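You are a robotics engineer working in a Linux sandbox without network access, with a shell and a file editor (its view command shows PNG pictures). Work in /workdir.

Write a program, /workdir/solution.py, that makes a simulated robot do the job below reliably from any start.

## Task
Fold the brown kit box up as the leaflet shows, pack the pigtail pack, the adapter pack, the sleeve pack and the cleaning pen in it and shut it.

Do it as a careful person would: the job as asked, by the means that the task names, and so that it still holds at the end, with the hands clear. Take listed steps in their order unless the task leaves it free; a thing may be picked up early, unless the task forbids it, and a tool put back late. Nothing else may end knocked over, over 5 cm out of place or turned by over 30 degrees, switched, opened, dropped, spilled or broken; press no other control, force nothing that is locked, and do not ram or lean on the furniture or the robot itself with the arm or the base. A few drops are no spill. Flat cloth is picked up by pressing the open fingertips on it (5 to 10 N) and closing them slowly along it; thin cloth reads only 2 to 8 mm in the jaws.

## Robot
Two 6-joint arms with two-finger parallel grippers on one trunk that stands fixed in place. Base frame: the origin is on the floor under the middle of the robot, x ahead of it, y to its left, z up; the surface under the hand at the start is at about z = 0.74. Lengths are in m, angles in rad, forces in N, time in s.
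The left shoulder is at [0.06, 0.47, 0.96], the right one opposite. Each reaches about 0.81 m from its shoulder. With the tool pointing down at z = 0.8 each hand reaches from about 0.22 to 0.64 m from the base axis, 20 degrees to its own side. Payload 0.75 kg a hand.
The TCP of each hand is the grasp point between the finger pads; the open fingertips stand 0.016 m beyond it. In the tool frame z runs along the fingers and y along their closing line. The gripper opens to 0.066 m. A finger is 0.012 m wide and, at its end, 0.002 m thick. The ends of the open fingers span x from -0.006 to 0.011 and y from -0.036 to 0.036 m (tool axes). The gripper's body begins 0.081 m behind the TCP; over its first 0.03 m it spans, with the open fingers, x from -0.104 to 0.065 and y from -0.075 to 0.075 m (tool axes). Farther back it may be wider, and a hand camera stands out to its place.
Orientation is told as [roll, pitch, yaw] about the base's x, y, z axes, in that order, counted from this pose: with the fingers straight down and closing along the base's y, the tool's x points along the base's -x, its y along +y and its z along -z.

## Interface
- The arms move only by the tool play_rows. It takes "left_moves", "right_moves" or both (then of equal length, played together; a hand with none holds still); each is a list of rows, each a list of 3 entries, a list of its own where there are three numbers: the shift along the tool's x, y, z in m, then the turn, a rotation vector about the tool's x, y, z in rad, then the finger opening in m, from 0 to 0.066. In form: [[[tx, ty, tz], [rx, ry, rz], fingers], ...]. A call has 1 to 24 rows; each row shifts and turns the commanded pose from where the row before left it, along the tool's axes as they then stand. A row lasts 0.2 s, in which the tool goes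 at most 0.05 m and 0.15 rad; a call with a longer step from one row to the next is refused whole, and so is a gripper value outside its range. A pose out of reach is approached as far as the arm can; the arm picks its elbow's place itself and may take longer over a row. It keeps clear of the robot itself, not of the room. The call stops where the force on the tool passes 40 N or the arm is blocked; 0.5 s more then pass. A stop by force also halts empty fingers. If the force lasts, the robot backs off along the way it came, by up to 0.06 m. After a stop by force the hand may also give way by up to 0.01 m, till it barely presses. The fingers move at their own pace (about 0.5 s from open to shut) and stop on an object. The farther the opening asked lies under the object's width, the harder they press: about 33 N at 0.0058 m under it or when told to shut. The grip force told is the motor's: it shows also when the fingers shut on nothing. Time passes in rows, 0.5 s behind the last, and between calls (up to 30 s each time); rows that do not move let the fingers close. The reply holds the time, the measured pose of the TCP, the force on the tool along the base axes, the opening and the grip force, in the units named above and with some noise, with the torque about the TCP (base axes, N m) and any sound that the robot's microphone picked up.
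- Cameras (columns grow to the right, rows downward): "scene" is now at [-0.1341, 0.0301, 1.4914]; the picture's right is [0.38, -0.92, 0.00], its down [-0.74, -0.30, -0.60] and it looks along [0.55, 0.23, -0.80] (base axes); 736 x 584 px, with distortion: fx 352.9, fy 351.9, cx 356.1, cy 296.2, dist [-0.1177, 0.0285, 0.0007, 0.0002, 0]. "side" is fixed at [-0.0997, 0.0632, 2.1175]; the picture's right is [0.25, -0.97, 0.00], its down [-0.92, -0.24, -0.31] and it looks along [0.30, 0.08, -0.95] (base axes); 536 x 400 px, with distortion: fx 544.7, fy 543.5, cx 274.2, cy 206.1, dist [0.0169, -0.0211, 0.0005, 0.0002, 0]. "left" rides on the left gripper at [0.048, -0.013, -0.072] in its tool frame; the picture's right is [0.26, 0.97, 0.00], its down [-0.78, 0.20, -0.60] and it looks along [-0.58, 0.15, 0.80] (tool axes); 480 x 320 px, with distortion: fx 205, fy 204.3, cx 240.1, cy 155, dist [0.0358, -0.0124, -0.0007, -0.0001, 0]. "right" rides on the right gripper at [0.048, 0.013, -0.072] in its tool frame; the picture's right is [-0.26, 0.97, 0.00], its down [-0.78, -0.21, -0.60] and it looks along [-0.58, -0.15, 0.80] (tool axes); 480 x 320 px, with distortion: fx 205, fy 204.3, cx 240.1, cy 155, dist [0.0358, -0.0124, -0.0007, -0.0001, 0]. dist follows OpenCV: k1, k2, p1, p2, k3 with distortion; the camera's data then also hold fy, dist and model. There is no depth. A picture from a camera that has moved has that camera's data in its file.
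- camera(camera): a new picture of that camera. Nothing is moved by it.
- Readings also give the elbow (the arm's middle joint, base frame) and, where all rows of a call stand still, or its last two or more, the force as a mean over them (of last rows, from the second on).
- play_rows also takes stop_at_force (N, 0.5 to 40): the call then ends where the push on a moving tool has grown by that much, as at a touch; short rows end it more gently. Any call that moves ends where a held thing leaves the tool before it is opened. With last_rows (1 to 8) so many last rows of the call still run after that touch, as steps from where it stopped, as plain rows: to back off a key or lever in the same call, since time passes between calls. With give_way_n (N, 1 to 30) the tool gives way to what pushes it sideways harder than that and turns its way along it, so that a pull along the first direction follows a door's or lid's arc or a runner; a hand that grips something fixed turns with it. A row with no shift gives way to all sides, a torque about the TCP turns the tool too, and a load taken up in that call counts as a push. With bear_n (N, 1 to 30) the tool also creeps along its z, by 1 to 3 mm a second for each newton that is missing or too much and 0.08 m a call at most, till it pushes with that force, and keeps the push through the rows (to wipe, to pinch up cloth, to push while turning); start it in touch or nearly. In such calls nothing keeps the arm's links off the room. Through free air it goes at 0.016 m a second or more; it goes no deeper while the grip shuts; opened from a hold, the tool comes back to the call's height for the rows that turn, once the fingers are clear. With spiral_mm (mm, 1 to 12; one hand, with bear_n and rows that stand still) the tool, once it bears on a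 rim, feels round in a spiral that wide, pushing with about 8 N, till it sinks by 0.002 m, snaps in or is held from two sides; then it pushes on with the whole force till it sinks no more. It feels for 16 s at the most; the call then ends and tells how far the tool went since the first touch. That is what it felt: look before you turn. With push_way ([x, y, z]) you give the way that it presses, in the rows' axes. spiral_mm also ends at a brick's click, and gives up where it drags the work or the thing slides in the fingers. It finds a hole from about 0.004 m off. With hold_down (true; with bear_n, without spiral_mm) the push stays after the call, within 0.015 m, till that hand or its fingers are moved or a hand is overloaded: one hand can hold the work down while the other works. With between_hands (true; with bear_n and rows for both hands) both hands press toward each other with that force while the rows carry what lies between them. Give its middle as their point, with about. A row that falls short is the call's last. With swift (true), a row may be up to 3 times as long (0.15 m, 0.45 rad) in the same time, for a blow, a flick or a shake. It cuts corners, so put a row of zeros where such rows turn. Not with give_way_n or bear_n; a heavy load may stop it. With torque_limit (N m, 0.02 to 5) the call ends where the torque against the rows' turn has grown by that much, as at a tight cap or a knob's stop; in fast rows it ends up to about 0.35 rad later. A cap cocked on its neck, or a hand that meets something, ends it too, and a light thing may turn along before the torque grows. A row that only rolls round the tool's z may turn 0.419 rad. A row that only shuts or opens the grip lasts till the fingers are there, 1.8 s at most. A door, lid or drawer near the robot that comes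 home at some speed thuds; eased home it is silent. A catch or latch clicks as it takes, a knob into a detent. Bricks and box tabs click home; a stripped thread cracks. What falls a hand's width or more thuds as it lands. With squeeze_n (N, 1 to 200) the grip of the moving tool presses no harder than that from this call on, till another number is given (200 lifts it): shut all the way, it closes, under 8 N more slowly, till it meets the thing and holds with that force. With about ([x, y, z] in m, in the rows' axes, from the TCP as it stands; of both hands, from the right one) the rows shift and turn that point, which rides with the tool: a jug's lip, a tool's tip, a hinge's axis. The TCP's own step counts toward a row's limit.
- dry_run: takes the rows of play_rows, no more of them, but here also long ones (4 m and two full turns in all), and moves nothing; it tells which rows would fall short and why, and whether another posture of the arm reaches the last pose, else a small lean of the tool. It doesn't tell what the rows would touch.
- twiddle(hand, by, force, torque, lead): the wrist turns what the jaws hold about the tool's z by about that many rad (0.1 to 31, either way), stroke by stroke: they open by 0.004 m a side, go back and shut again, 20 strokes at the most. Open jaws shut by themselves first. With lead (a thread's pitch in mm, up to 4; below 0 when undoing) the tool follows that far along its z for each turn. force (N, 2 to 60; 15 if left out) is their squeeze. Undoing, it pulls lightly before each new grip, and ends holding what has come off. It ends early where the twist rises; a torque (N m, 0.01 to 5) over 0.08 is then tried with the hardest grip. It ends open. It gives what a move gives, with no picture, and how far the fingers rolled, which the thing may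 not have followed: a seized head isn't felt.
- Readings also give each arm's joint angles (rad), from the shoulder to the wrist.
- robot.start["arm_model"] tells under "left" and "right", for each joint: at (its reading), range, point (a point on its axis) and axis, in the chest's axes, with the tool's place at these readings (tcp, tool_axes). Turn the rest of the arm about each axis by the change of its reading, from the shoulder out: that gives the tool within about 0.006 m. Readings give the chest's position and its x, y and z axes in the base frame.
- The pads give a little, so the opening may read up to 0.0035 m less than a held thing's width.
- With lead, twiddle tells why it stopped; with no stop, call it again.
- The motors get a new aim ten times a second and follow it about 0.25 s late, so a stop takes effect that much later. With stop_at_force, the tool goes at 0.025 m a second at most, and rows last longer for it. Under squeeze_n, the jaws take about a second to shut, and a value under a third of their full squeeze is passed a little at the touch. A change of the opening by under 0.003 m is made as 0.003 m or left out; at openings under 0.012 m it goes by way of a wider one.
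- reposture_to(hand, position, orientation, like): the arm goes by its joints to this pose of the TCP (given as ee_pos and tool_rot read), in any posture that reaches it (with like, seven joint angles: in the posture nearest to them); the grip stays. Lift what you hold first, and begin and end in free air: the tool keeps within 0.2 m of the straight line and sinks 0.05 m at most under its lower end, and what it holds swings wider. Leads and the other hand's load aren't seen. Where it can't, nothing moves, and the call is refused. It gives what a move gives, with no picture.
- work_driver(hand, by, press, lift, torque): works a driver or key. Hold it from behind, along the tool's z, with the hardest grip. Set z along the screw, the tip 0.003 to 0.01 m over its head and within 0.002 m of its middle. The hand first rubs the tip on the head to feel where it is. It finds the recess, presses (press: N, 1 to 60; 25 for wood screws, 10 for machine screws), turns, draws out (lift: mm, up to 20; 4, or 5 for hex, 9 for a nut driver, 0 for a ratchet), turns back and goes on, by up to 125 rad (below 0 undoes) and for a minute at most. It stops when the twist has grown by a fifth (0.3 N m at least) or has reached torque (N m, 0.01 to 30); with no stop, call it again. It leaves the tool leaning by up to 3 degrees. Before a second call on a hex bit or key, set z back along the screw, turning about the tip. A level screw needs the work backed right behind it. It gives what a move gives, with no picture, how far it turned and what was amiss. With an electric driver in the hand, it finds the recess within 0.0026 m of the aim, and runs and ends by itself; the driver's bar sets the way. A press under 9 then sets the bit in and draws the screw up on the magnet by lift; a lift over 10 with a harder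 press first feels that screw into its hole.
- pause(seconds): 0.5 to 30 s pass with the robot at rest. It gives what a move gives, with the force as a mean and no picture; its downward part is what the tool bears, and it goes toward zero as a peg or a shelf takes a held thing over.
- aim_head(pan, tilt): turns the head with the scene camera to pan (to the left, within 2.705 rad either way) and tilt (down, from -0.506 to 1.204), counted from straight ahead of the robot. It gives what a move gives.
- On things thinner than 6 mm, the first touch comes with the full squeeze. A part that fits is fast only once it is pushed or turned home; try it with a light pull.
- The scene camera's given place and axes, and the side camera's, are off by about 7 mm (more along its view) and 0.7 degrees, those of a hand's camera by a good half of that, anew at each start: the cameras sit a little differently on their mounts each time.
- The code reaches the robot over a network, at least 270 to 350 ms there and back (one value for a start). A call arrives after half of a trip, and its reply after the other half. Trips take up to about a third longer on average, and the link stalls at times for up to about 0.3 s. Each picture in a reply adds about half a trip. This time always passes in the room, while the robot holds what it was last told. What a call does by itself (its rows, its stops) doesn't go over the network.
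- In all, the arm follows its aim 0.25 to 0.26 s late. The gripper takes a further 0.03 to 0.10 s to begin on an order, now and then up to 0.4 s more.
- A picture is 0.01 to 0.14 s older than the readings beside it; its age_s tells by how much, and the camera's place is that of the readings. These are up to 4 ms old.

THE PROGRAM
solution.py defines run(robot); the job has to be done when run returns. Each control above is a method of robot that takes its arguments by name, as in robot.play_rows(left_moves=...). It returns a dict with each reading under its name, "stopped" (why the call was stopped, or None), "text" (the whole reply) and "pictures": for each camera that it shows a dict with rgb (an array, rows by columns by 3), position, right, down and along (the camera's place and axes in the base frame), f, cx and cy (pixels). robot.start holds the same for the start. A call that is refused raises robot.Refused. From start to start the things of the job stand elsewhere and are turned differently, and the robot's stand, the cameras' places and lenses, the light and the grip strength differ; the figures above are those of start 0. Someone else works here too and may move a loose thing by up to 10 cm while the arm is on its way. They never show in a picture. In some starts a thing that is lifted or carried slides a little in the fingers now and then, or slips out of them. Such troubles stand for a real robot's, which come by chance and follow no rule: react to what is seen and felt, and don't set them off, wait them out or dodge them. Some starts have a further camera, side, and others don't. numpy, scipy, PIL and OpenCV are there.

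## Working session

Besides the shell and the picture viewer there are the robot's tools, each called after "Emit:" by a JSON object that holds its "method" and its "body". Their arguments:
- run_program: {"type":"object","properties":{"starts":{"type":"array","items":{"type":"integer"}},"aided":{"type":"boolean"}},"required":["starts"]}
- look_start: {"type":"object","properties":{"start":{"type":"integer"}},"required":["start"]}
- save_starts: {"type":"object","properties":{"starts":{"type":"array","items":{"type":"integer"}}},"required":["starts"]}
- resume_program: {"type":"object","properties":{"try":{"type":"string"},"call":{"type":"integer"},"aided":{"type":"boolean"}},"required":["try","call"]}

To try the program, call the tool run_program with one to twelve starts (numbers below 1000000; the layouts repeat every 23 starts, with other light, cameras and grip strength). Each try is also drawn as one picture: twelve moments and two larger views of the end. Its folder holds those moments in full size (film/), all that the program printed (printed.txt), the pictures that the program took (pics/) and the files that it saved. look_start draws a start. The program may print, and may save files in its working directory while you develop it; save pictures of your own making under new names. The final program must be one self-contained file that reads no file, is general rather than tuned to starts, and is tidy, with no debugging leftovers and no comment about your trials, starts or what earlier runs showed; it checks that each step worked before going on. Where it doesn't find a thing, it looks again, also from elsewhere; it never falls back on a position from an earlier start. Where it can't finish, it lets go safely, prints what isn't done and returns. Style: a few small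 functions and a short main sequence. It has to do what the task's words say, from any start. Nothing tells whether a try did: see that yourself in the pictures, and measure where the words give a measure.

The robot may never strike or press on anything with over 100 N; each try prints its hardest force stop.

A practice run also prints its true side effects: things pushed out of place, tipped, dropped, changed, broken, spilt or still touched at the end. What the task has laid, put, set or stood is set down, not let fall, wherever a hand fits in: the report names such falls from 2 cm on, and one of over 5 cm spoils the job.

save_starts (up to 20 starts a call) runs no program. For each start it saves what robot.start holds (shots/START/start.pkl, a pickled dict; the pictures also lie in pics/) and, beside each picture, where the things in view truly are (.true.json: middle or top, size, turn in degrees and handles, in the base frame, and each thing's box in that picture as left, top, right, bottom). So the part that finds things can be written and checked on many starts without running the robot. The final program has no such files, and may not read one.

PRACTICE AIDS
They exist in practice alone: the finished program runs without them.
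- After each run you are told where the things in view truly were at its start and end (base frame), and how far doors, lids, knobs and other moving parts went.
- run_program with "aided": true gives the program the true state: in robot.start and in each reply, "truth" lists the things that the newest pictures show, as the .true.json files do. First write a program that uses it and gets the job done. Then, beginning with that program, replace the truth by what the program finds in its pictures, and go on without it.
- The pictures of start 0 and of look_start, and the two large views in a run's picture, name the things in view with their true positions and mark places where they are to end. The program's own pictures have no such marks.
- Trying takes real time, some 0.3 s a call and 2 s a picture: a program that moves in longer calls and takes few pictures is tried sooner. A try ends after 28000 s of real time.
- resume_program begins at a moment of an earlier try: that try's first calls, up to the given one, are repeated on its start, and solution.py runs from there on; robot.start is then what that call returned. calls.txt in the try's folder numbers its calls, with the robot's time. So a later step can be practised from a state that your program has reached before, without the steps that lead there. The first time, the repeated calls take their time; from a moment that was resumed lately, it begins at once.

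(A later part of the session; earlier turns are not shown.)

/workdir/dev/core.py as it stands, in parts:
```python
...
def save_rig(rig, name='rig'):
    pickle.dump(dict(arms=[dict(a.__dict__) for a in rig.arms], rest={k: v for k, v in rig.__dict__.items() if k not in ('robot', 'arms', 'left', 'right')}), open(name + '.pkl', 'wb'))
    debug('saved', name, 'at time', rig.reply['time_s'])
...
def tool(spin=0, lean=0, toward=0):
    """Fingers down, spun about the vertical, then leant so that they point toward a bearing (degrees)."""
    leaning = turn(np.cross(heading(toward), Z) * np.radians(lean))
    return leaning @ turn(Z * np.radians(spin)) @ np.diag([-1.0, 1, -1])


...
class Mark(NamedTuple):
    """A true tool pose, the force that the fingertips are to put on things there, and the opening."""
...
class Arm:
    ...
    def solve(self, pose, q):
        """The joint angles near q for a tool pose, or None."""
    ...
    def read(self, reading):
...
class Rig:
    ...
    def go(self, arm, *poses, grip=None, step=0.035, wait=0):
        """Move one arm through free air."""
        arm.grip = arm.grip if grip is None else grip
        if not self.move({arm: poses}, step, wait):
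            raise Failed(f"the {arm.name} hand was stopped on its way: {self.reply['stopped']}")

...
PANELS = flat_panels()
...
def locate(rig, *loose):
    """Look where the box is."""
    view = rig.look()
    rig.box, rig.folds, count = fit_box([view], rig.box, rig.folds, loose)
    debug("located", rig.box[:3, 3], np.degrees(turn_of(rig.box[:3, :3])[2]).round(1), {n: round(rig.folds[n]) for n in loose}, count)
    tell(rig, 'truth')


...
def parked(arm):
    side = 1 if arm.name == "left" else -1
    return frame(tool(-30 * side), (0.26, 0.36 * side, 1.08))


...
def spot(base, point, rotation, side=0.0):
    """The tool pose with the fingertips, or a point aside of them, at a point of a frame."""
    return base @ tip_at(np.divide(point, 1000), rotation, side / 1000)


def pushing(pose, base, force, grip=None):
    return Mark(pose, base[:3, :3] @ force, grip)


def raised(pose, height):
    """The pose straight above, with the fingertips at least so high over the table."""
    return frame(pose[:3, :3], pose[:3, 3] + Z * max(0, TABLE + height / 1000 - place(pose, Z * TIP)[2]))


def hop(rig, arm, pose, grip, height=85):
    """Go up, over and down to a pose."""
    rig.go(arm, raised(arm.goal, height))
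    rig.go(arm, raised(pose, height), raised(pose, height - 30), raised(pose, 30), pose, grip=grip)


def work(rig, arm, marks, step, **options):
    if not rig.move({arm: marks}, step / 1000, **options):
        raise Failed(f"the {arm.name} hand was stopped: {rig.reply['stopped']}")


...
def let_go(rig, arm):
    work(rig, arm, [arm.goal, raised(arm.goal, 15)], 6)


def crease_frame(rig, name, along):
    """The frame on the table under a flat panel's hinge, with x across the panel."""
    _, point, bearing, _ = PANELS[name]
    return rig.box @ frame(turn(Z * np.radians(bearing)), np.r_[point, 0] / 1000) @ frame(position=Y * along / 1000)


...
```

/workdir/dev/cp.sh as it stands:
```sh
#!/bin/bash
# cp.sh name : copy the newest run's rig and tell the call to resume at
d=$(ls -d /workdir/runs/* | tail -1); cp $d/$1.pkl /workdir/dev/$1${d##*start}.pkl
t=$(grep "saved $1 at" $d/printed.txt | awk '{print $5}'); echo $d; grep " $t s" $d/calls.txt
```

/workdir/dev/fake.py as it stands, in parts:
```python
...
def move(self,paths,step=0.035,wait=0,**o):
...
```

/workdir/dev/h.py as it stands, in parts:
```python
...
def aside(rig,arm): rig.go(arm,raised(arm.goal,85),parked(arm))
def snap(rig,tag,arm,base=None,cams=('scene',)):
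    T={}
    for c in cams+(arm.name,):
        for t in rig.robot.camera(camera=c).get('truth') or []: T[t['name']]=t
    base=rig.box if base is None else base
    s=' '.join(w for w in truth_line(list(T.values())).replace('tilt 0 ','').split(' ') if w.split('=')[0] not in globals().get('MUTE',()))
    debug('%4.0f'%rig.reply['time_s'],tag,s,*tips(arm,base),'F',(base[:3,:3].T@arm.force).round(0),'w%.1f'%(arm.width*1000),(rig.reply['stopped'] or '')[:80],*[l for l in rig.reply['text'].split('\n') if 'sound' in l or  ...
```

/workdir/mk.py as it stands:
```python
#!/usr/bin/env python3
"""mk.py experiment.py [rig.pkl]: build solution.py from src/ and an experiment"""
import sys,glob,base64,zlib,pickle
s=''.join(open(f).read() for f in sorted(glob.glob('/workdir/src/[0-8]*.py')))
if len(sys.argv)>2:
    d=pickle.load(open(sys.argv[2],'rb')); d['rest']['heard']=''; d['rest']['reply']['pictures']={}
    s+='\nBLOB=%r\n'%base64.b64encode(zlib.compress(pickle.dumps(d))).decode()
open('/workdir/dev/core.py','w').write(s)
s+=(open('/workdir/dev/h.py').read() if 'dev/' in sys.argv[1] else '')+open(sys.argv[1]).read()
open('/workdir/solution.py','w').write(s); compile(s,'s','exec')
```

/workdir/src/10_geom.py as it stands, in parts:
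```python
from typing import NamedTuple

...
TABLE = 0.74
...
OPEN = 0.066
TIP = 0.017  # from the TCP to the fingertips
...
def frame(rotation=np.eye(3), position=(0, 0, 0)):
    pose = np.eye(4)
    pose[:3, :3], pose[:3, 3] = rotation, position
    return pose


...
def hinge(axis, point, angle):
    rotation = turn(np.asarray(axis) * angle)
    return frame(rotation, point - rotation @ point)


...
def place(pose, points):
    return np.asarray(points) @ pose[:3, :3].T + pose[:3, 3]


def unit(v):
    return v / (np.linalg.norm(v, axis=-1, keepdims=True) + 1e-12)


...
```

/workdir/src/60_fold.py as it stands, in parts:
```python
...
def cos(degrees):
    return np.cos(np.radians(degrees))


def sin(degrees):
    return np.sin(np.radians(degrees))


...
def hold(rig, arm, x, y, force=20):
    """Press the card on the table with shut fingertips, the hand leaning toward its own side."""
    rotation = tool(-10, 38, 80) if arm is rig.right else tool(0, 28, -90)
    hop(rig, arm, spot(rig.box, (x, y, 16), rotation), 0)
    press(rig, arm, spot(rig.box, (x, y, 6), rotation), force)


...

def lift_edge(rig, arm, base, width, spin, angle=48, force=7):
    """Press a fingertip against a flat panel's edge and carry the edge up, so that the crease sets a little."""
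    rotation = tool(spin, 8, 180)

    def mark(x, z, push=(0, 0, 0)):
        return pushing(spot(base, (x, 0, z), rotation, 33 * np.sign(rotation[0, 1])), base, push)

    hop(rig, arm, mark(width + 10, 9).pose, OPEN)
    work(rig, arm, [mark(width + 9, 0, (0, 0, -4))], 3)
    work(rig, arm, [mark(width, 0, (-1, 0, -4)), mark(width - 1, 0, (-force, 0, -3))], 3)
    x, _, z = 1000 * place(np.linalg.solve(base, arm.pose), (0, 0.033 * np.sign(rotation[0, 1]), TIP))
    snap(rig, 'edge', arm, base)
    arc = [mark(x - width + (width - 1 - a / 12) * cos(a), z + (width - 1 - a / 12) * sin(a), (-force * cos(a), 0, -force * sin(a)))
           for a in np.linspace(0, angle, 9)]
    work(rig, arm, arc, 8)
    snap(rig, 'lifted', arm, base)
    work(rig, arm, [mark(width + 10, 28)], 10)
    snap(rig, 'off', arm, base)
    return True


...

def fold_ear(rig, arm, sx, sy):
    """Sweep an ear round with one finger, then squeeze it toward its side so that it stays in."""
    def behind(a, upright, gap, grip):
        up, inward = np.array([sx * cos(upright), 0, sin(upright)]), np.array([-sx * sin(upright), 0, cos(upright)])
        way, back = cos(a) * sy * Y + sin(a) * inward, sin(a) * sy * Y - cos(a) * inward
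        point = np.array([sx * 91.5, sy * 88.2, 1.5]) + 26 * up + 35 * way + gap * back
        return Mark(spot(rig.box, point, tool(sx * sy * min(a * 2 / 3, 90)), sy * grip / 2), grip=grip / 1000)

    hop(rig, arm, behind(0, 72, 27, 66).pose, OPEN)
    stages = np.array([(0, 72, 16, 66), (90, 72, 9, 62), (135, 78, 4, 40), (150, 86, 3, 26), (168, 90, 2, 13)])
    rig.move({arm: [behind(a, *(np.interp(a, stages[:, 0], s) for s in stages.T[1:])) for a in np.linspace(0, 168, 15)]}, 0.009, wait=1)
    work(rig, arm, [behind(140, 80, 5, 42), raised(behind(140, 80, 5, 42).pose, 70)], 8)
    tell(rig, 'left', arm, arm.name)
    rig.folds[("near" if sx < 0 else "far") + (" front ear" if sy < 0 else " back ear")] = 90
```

```bash
cd /workdir && grep -H -E "(Ls|Rs)=1[0-9][0-9]" runs/*/printed.txt | cut -c6-200 | head -20; cat dev/e9.py
```

```text
017_start7/printed.txt: 150 110 box [0.403, 0.133, 0.741] yaw 2.0 tilt 0 | Ls=113 [-69.3  21.1  42.8] F [[-7.0, 3.0, 2.0], [0.0, 1.0, 20.0]] w66.0 
017_start7/printed.txt: 159 130 box [0.403, 0.133, 0.741] yaw 2.0 tilt 0 | Ls=134 [-54.   20.5  35.9] F [[-7.0, 3.0, 4.0], [0.0, 1.0, 21.0]] w66.0 
017_start7/printed.txt: 169 150 box [0.403, 0.133, 0.741] yaw 2.0 tilt 0 | Ls=147 LFe=-26 LBe=-26 [-48.5  21.   28.3] F [[-10.0, 10.0, 20.0], [1.0, 2.0, 19.0]] w66.0 
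017_start7/printed.txt: 179 170 box [0.404, 0.133, 0.741] yaw 2.0 tilt 0 | Ls=154 LFe=-60 LBe=-60 [-50.   21.3  18.8] F [[0.0, -2.0, 1.0], [-4.0, -4.0, 4.0]] w66.0 stopped in row 13 (left hand): 
030_start7/printed.txt:  119 folded box [0.352, 0.187, 0.741] yaw 4.0 tilt 0 | Rs=132  tip [24.8 19.8 39.2] goal [29.4 20.  39.2] F [ 7. -2. -2.] w 66.0 
033_start7/printed.txt:  118 folded box [0.351, 0.187, 0.741] yaw 4.0 tilt 0 | Rs=132  tip [24.3 19.5 39.5] goal [29.3 20.  39.2] F [ 5. -0. -0.] w 65.8 
033_start7/printed.txt:  187 folded box [0.394, 0.192, 0.741] yaw 5.0 tilt 0 | Ls=132 Rs=70  tip [-30.3  17.4  40.8] goal [-31.8  20.   39.2] F [-6.  2.  4.] w 66.0 
def run(robot):
    rig=load_rig(robot,BLOB); L,R=rig.arms
    RL=Rb(rig,-90,8,0); side=-0.033
    def T(x,z): return tip_at(B(rig,x,20,z),RL,side)
    def A(a,out=0):
        a=np.radians(a); r=53 if a<1.2 else 45
        return T(-87-r*np.cos(a)-1.5*np.sin(a)-1-out,1.5+r*np.sin(a)-(10 if a<1.2 else 0))
    rig.go(L,T(-75,65),T(-145,65),A(43,8),step=.02)
    last=43
    for top in (110,130,150,170):
        L.push=Fb(rig,4,0,0)
        rig.move({L:[A(a) for a in np.linspace(last,90,5)]},step=.006,ramp=4)
        L.push=Fb(rig,5*np.sin(np.radians(top)),0,5*np.cos(np.radians(top)))
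        rig.move({L:[A(a) for a in np.linspace(90,top,5)]},step=.006,ramp=8); say(rig,top,L,side,'left')
        L.push=Fb(rig,0,0,0); last=.56*(top-10)-10
        rig.move({L:[A(a) for a in np.linspace(top,last,6)]+[A(last,8)]},step=.01); say(rig,'released',L,side,'left')
    save_rig(rig)
```

```bash
cd /workdir && dev/cp.sh near; cat > dev/e19.py <<'E'
MUTE=('LBe','RBe')
def trial(rig,L,R):
    base=crease_frame(rig,'front wall',0)
    def mark(x,z,lean,grip,push=(0,0,0)):
        rotation=tool(90,lean,180)
        return pushing(spot(base,(x,0,z),rotation,-grip/2*np.sign(rotation[0,1])),base,push,grip/1000)
    hop(rig,R,mark(82,83,52,40).pose,.04,130)
    for part in ([(58,83,52,40),(28,90,52,40),(0,89,53,40)],[(-19,80,53,40)],[(-26,71,46,41),(-29,62,39,41)],[(-29,51,32,37),(-25.6,40,24,31)],[(-21,33,17,24),(-15.6,29,10,18)],[(-8.4,26,0,10)]):
        work(rig,R,[mark(*p) for p in part],8,wait=1); snap(rig,str(part[-1]),R,base)
    R.grip=0; rig.move({R:[R.goal]},wait=3); snap(rig,'shut',R,base)
    R.grip=.03; rig.move({R:[R.goal]},wait=3); snap(rig,'open',R,base)
    rig.go(R,raised(R.goal,90),step=.015); aside(rig,R); let_go(rig,L); aside(rig,L);snap(rig,'end',R,base)
    save_rig(rig,'rolled')
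E
./mk.py dev/e19.py dev/near7.pkl && dev/fake.py
```

```text
/workdir/runs/043_start7
169 348.8 s play_rows
ok, about 30 s
```

Emit:
{"method": "resume_program", "body": {"try": "043_start7", "call": 169, "aided": true}}

```text
start 7: the program ran to its end; ended at 389 s after 32 calls; force stops 0; side effects: none; picture: runs/044_start7/film.png
truly, at the start (base frame, m): brown kit box middle [0.398, 0.134, 0.741], turned 4.0 degrees; pigtail pack middle [0.546, -0.128, 0.75], turned 83.0 degrees; brown kit box inside top [0.398, 0.136, 0.743], turned 4.0 degrees; adapter pack middle [0.391, -0.226, 0.751], turned 18.0 degrees; sleeve pack middle [0.463, -0.126, 0.749], turned 102.0 degrees; cleaning pen middle [0.318, -0.105, 0.749], turned -67.0 degrees; brown kit box left side middle [0.28, 0.125, 0.741], turned to 0.0 degrees (shut 90.0, open 0.0); brown kit box inner wall middle [0.411, -0.043, 0.741], turned to -0.0 degrees (shut 90.0, open 0.0); brown kit box left back ear middle [0.271, 0.242, 0.741], turned to 0.0 degrees (shut 90.0, open 0.0); brown kit box back wall middle [0.389, 0.252, 0.741], turned to -0.0 degrees (shut 90.0, open 0.0); brown kit box left front ear middle [0.289, 0.008, 0.741], turned to -0.0 degrees (shut 90.0, open 0.0); brown kit box wall top middle [0.409, -0.013, 0.741], turned to -0.0 degrees (shut 90.0, open 0.0); brown kit box front wall middle [0.407, 0.016, 0.741], turned to -0.0 degrees (shut 90.0, open 0.0); brown kit box right side middle [0.515, 0.143, 0.741], turned to 0.0 degrees (shut 90.0, open 0.0); brown kit box right back ear middle [0.506, 0.261, 0.741], turned to 0.0 degrees (shut 90.0, open 0.0); brown kit box left lid wing middle [0.272, 0.36, 0.741], turned to 0.0 degrees (shut 90.0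, open 0.0)
truly, at the end (base frame, m): brown kit box middle [0.348, 0.114, 0.742], turned 4.0 degrees; pigtail pack middle [0.546, -0.128, 0.75], turned 83.0 degrees; brown kit box inside top [0.348, 0.115, 0.743], turned 4.0 degrees; adapter pack middle [0.391, -0.226, 0.751], turned 18.0 degrees; sleeve pack middle [0.463, -0.126, 0.749], turned 102.0 degrees; cleaning pen middle [0.318, -0.105, 0.749], turned -67.0 degrees; brown kit box left lid wing middle [0.226, 0.341, 0.742], turned to 0.0 degrees (shut 90.0, open 0.0); brown kit box left back ear middle [0.264, 0.199, 0.779], turned to 86.2 degrees (shut 90.0, open 0.0); brown kit box lid middle [0.333, 0.344, 0.741], turned to 0.0 degrees (shut 90.0, open 0.0); brown kit box lid flap middle [0.327, 0.453, 0.742], turned to 0.0 degrees (shut 90.0, open 0.0); brown kit box back wall middle [0.34, 0.232, 0.741], turned to -0.0 degrees (shut 90.0, open 0.0); brown kit box right back ear middle [0.421, 0.208, 0.779], turned to 88.0 degrees (shut 90.0, open 0.0); brown kit box right lid wing middle [0.441, 0.355, 0.742], turned to 0.0 degrees (shut 90.0, open 0.0); brown kit box left side middle [0.244, 0.107, 0.765], turned to 61.4 degrees (shut 90.0, open 0.0); brown kit box right side middle [0.452, 0.12, 0.765], turned to 61.3 degrees (shut 90.0, open 0.0); brown kit box inner wall middle [0.354, 0.013, 0.818], turned to 7.4 degrees (shut 90.0, open 0.0)
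truly, parts that move: brown kit box left side turns from 90 (shut) to 0 (open) degrees: 0 at the start, 0 to 65.8 on the way, 61.4 at the end; brown kit box inner wall turns from 90 (shut) to 0 (open) degrees: -0 at the start, -0 to 17.7 on the way, 7.4 at the end; brown kit box left back ear turns from 90 (shut) to 0 (open) degrees: 0 at the start, 0 to 86.5 on the way, 86.2 at the end; brown kit box back wall turns from 90 (shut) to 0 (open) degrees: -0 at the start, -0 to -0 on the way, -0 at the end; brown kit box left front ear turns from 90 (shut) to 0 (open) degrees: -0 at the start, -0 to 166.2 on the way, 94 at the end; brown kit box wall top turns from 90 (shut) to 0 (open) degrees: -0 at the start, -0 to 91.5 on the way, 48.2 at the end; brown kit box front wall turns from 90 (shut) to 0 (open) degrees: -0 at the start, -0 to 109.3 on the way, 62.7 at the end; brown kit box right side turns from 90 (shut) to 0 (open) degrees: 0 at the start, 0 to 66.8 on the way, 61.3 at the end
 357 (0, 89, 53, 40) box [0.347, 0.113, 0.741] yaw 4.0 | IW=8 WT=4 FW=86 RFe=88 LFe=88 Ls=66 Rs=67 [24.4  3.7 57.6] [ 0.4  3.7 89.3] F [ 5. -5.  2.] w39.8 
 360 (-19, 80, 53, 40) box [0.347, 0.113, 0.741] yaw 4.0 | WT=7 IW=10 FW=97 RFe=108 LFe=108 Ls=66 Rs=67 [ 7.4  5.6 47.9] [-16.7   5.7  79.6] F [ 6. -6.  3.] w39.8 
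 362 (-29, 62, 39, 41) box [0.347, 0.113, 0.741] yaw 4.0 | WT=15 IW=17 FW=106 RFe=140 LFe=139 Ls=63 Rs=64 [-0.2  5.5 44. ] [-31.4   5.5  70. ] F [ 5. -3.  7.] w40.6 
 365 (-25.6, 40, 24, 31) box [0.347, 0.113, 0.741] yaw 4.0 | WT=41 IW=18 FW=108 RFe=142 LFe=141 Ls=60 Rs=61 [-7.   5.7 45. ] [-35.8   6.   59. ] F [ 2. -3. 11.] w32.0 
 368 (-15.6, 29, 10, 18) box [0.347, 0.113, 0.741] yaw 4.0 | WT=50 IW=16 FW=107 RFe=145 LFe=145 Ls=62 Rs=62 [-14.3   5.9  52.2] [-33.7   6.   56.9] F [ 0. -2. 15.] w20.0 
 370 (-8.4, 26, 0, 10) box [0.347, 0.113, 0.741] yaw 4.0 | WT=57 IW=13 FW=104 RFe=146 LFe=146 Ls=62 Rs=62 [-15.5   5.7  55.9] [-26.9   5.8  56.6] F [ 3. -4. 17.] w11.4 
 373 shut box [0.347, 0.113, 0.741] yaw 4.0 | WT=67 IW=10 FW=99 RFe=145 LFe=145 Ls=62 Rs=62 [-21.4   5.6  56.7] [-21.4   5.6  56.7] F [-14.   9.  20.] w0.0 
 376 open box [0.347, 0.113, 0.741] yaw 4.0 | WT=92 FW=109 IW=11 RFe=166 Ls=62 LFe=166 Rs=62 [ 0.   5.1 45. ] [-30.6   5.3  46.2] F [ 2. -3. 12.] w30.7 
 388 end box [0.348, 0.114, 0.742] yaw 4.0 | Ls=61 Rs=61 IW=7 [ 389.1 -123.   321.7] [ 362.2 -136.1  321.8] F [-1.  1. -2.] w29.9 
saved rolled at time 387.9
```

```bash
cd /workdir && python3 - <<'E'
s=open('src/60_fold.py').read()
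a=s.index('def lift_edge('); b=s.index('def fold_ear(')
s=s[:a]+'''def finger(base, spin, x, z, lean=8, push=(0, 0, 0), grip=66, outer=1):
    """The mark for the outer (or the inner) fingertip at a point of a crease's frame, pointing toward the hinge."""
    rotation = tool(spin, lean, 180)
    return pushing(spot(base, (x, 0, z), rotation, outer * grip / 2 * np.sign(rotation[0, 1])), base, push, grip / 1000)


def lift_edge(rig, arm, base, width, spin, angle=48, force=6):
    """Press a fingertip against a flat panel's edge and carry the edge up, so that the crease sets a little."""
    mark = partial(finger, base, spin)
    hop(rig, arm, mark(width + 10, 9).pose, OPEN)
    work(rig, arm, [mark(width + 9, 0, 8, (0, 0, -4)), mark(width, 0, 8, (-1, 0, -4)), mark(width - 1, 0, 8, (-force, 0, -3))], 3)
    x, _, z = 1000 * place(np.linalg.solve(base, arm.pose), (0, 0.033 * np.sign(tool(spin)[0, 1]), TIP))
    snap(rig, 'edge', arm, base)
    radius = lambda a: width - 1 - a / 16
    work(rig, arm, [mark(x - width + radius(a) * cos(a), z + radius(a) * sin(a), 8, (-force * cos(a), 0, -force * sin(a)))
                    for a in np.linspace(0, angle, 9)], 8)
    snap(rig, 'lifted', arm, base)
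    work(rig, arm, [mark(width + 10, 28)], 10)


def push_over(rig, arm, base, width, spin, angle, last_lean=8):
    """Get a finger under a lifted panel and push it round its hinge."""
    mark = partial(finger, base, spin)

    def under(a, force=3):
        lean = 8 + (last_lean - 8) * a / angle
        slope, depth, way = max(a, 90 - lean), min(8 + a / 16, 13), max(a, 90)
        x, z = width * cos(a) + 1.5 * sin(a) - depth * cos(slope), 1.5 + width * sin(a) - 1.5 * cos(a) - depth * sin(slope)
        return mark(x, max(z, -1), lean, (-force * sin(way), 0, force * cos(way)))

    work(rig, arm, [mark(width + 8, 8), mark(width + 7, 0, 8, (0, 0, -2)), mark(width - 2, 0, 8, (-2, 0, -1))], 7, wait=1)
    snap(rig, 'under', arm, base)
    for part in np.array_split(np.linspace(4, angle, angle // 8), 3):
        work(rig, arm, [under(a) for a in part], 8, wait=1)
        snap(rig, 'folded %d' % part[-1], arm, base)
    work(rig, arm, [under(a, 0) for a in np.linspace(angle, 0.5 * angle, 6)] + [mark(width * cos(0.5 * angle) + 14, width - 12)], 12)


def fold_up(rig, arm, name, width, angle, spin, along=0):
    spin -= PANELS[name][2]
    lift_edge(rig, arm, crease_frame(rig, name, along), width, spin)
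    push_over(rig, arm, crease_frame(rig, name, along), width, spin, angle)
    rig.folds[name] = 0.57 * (angle - 11)


'''+s[b:]
open('src/60_fold.py','w').write(s)
s=open('src/10_geom.py').read()
s=s.replace("from typing","from functools import partial\nfrom typing")
open('src/10_geom.py','w').write(s)
E
cat > dev/e20.py <<'E'
MUTE=('LBe','RBe')
def trial(rig,L,R):
    hold(rig,L,0,45,20); locate(rig)
    top=lambda: crease_frame(rig,'front wall',0)@frame(position=X*.0565)
    lift_edge(rig,R,top(),53.5,90,55); locate(rig)
    push_over(rig,R,top(),53.5,90,140,25)
    snap(rig,'set',R); rig.go(R,raised(R.goal,120),parked(R))
    rig.folds.update({'front wall':5,'wall top':30,'inner wall':35}); locate(rig,'front wall','inner wall')
    d=np.array([.36,.12,TABLE])-rig.box[:3,3]; p=L.goal; f=18*(.35*unit(d)-Z)
    work(rig,L,[Mark(p,f),Mark(frame(position=d)@p,f),Mark(frame(position=d)@p,-18*Z)],8)
    rig.box=frame(position=d)@rig.box; locate(rig,'front wall','inner wall')
    save_rig(rig,'near')
    roll(rig,L,R)
def roll(rig,L,R):
    base=crease_frame(rig,'front wall',0); mark=partial(finger,base,90)
    hop(rig,R,mark(95,10,35).pose,OPEN,110)
    work(rig,R,[mark(75,1,35),mark(60,1,35)],8,wait=1); snap(rig,'at',R,base)
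    for part in ([(54,7,35),(47,19,35),(37,31,35)],[(25,40,38),(14,44,42)],[(2.5,45,48)]):
        work(rig,R,[mark(*p,(-2,0,0)) for p in part],8,wait=1); snap(rig,str(part[-1]),R,base)
    for part in ([(2,44,42,52),(2,40,32,50)],[(2,35,24,45),(2,30,16,38)],[(2,26,9,28),(2,24,3,19)],[(1.5,23,0,10)]):
        work(rig,R,[mark(*p[:3],(-2,0,0),p[3]) for p in part],8,wait=1); snap(rig,str(part[-1]),R,base)
    R.grip=0; rig.move({R:[R.goal]},wait=3); snap(rig,'shut',R,base)
    R.grip=.03; rig.move({R:[R.goal]},wait=3); snap(rig,'open',R,base)
    rig.go(R,raised(R.goal,90),step=.015); aside(rig,R); let_go(rig,L); aside(rig,L);snap(rig,'end',R,base)
    save_rig(rig,'rolled')
E
./mk.py dev/e20.py dev/ears7.pkl && dev/fake.py
```

```text
ok, about 71 s
```

Emit:
{"method": "resume_program", "body": {"try": "036_start7", "call": 135, "aided": true}}

```text
start 7: the program ran to its end; ended at 393 s after 75 calls; force stops 0; side effects: none; picture: runs/045_start7/film.png
truly, at the start (base frame, m): brown kit box middle [0.398, 0.134, 0.741], turned 4.0 degrees; pigtail pack middle [0.546, -0.128, 0.75], turned 83.0 degrees; brown kit box inside top [0.398, 0.136, 0.743], turned 4.0 degrees; adapter pack middle [0.391, -0.226, 0.751], turned 18.0 degrees; sleeve pack middle [0.463, -0.126, 0.749], turned 102.0 degrees; cleaning pen middle [0.318, -0.105, 0.749], turned -67.0 degrees; brown kit box left side middle [0.28, 0.125, 0.741], turned to 0.0 degrees (shut 90.0, open 0.0); brown kit box inner wall middle [0.411, -0.043, 0.741], turned to -0.0 degrees (shut 90.0, open 0.0); brown kit box left back ear middle [0.271, 0.242, 0.741], turned to 0.0 degrees (shut 90.0, open 0.0); brown kit box back wall middle [0.389, 0.252, 0.741], turned to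 -0.0 degrees (shut 90.0, open 0.0); brown kit box left front ear middle [0.289, 0.008, 0.741], turned to -0.0 degrees (shut 90.0, open 0.0); brown kit box wall top middle [0.409, -0.013, 0.741], turned to -0.0 degrees (shut 90.0, open 0.0); brown kit box front wall middle [0.407, 0.016, 0.741], turned to -0.0 degrees (shut 90.0, open 0.0); brown kit box right side middle [0.515, 0.143, 0.741], turned to 0.0 degrees (shut 90.0, open 0.0); brown kit box right back ear middle [0.506, 0.261, 0.741], turned to 0.0 degrees (shut 90.0, open 0.0); brown kit box left lid wing middle [0.272, 0.36, 0.741], turned to 0.0 degrees (shut 90.0, open 0.0)
truly, at the end (base frame, m): brown kit box middle [0.35, 0.12, 0.741], turned 4.0 degrees; pigtail pack middle [0.546, -0.128, 0.75], turned 83.0 degrees; brown kit box inside top [0.35, 0.122, 0.743], turned 4.0 degrees; adapter pack middle [0.391, -0.226, 0.751], turned 18.0 degrees; sleeve pack middle [0.463, -0.126, 0.749], turned 102.0 degrees; cleaning pen middle [0.319, -0.107, 0.749], turned -67.0 degrees; brown kit box left lid wing middle [0.227, 0.347, 0.742], turned to 0.0 degrees (shut 90.0, open 0.0); brown kit box left back ear middle [0.27, 0.205, 0.777], turned to 86.2 degrees (shut 90.0, open 0.0); brown kit box lid middle [0.335, 0.351, 0.742], turned to -0.0 degrees (shut 90.0, open 0.0); brown kit box lid flap middle [0.328, 0.459, 0.741], turned to 0.0 degrees (shut 90.0, open 0.0); brown kit box back wall middle [0.342, 0.238, 0.742], turned to 0.0 degrees (shut 90.0, open 0.0); brown kit box right back ear middle [0.418, 0.214, 0.777], turned to 88.0 degrees (shut 90.0, open 0.0); brown kit box right lid wing middle [0.442, 0.362, 0.742], turned to 0.0 degrees (shut 90.0, open 0.0); brown kit box left side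 middle [0.249, 0.114, 0.766], turned to 67.7 degrees (shut 90.0, open 0.0); brown kit box right side middle [0.451, 0.127, 0.766], turned to 69.1 degrees (shut 90.0, open 0.0)
truly, parts that move: brown kit box left side turns from 90 (shut) to 0 (open) degrees: 0 at the start, 0 to 67.7 on the way, 67.7 at the end; brown kit box inner wall turns from 90 (shut) to 0 (open) degrees: -0 at the start, -0 to 20.9 on the way, 7.9 at the end; brown kit box left back ear turns from 90 (shut) to 0 (open) degrees: 0 at the start, 0 to 86.5 on the way, 86.2 at the end; brown kit box back wall turns from 90 (shut) to 0 (open) degrees: -0 at the start, -0.1 to -0 on the way, 0 at the end; brown kit box left front ear turns from 90 (shut) to 0 (open) degrees: -0 at the start, -0 to 85 on the way, 84.7 at the end; brown kit box wall top turns from 90 (shut) to 0 (open) degrees: -0 at the start, -0.1 to 15.7 on the way, 5.8 at the end; brown kit box front wall turns from 90 (shut) to 0 (open) degrees: -0 at the start, -0 to 46 on the way, 9.3 at the end; brown kit box right side turns from 90 (shut) to 0 (open) degrees: 0 at the start, 0 to 69.2 on the way, 69.1 at the end
7, 0.197, 0.741] yaw 4.0 | IW=13 WT=13 FW=37 RFe=87 LFe=85 Ls=68 Rs=69 [-6.2  0.9 41.7] [-68.3   0.1  63.9] F [ 9. -4.  2.] w66.0 
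 333 folded 140 box [0.357, 0.197, 0.741] yaw 4.0 | WT=8 FW=46 IW=8 RFe=87 LFe=85 Ls=68 Rs=69 [-28.    1.   22.9] [-88.2   0.8  49.8] F [ 7. -3.  1.] w66.0 
 337 set box [0.357, 0.197, 0.741] yaw 4.0 | IW=9 WT=7 FW=25 RFe=87 LFe=85 Ls=68 Rs=69 [   1.1 -179.2   41.9] [   0.8 -114.    50.7] F [-10. -12.   1.] w65.8 
located [0.3634 0.1952 0.74  ] 4.0 {'front wall': 23, 'inner wall': -25} 197
  342 truth box [0.357, 0.197, 0.741] yaw 4.0 tilt 0 | LBe=86 RBe=88 Ls=68 Rs=69 LFe=85 RFe=87 FW=21 WT=6 
located [0.3564 0.1192 0.74  ] 3.9 {'front wall': 20, 'inner wall': -23} 207
  347 truth box [0.35, 0.12, 0.741] yaw 4.0 tilt 0 | LBe=86 RBe=88 Ls=68 Rs=69 LFe=85 RFe=86 FW=19 WT=6 
saved near at time 347.4
 356 at box [0.35, 0.12, 0.741] yaw 4.0 | WT=11 FW=1 IW=15 RFe=86 LFe=85 Ls=68 Rs=69 [58.3  5.6  7.1] [ 5.2  5.4 45. ] F [ 4. -5.  6.] w65.3 
 359 (37, 31, 35) box [0.35, 0.12, 0.741] yaw 4.0 | FW=9 WT=6 LFe=85 IW=8 RFe=86 Ls=68 Rs=69 [30.9 -4.8 33.8] [-22.9  -6.   71.7] F [-1.  1. -4.] w65.8 
 362 (14, 44, 42) box [0.35, 0.12, 0.741] yaw 4.0 | LFe=85 FW=9 RFe=86 WT=6 Ls=68 IW=8 Rs=69 [ 6.7 -6.2 48.8] [-41.9  -7.3  93.1] F [-1.  1.  2.] w65.8 
 364 (2.5, 45, 48) box [0.35, 0.12, 0.741] yaw 4.0 | LFe=85 FW=9 RFe=86 WT=6 Ls=68 IW=8 Rs=69 [-3.5 -6.9 45.8] [-47.6  -7.8  94.6] F [-2.  0.  2.] w65.8 
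 366 (2, 40, 32, 50) box [0.35, 0.12, 0.741] yaw 4.0 | FW=9 LFe=85 RFe=86 WT=6 Ls=68 IW=8 Rs=69 [-4.9 -6.5 41.1] [-48.7  -7.3  68.7] F [ 7. -7.  2.] w51.7 
 369 (2, 30, 16, 38) box [0.35, 0.12, 0.741] yaw 4.0 | FW=9 LFe=85 RFe=86 WT=6 IW=8 Ls=68 Rs=69 [-5.7 -4.7 32. ] [-41.9  -5.3  42.6] F [ 9. -7.  2.] w37.7 
 372 (2, 24, 3, 19) box [0.35, 0.12, 0.741] yaw 4.0 | FW=9 LFe=85 WT=6 RFe=86 IW=8 Ls=68 Rs=69 [-6.7 -5.9 24.4] [-25.3  -6.2  25.6] F [ 8. -6.  2.] w18.7 
 374 (1.5, 23, 0, 10) box [0.35, 0.12, 0.741] yaw 4.0 | FW=9 LFe=85 WT=6 RFe=86 IW=8 Ls=68 Rs=69 [-6.5 -4.9 23.7] [-16.1  -5.   23.8] F [12. -9.  0.] w9.6 
 377 shut box [0.35, 0.12, 0.741] yaw 4.0 | FW=9 WT=6 RFe=86 LFe=85 IW=8 Ls=68 Rs=69 [-3.   4.7 23.4] [-3.   4.7 23.4] F [ 1. -1.  1.] w0.0 
 380 open box [0.35, 0.12, 0.741] yaw 4.0 | FW=9 WT=6 RFe=86 LFe=85 IW=8 Ls=68 Rs=69 [12.9  4.2 22.7] [-17.    4.3  22.6] F [ 5. -2.  1.] w29.9 
 392 end box [0.35, 0.12, 0.741] yaw 4.0 | Ls=68 Rs=69 [ 394.3 -123.1  321.4] [ 367.4 -136.2  321.4] F [-2.  3.  1.] w29.9 
saved rolled at time 391.7
```

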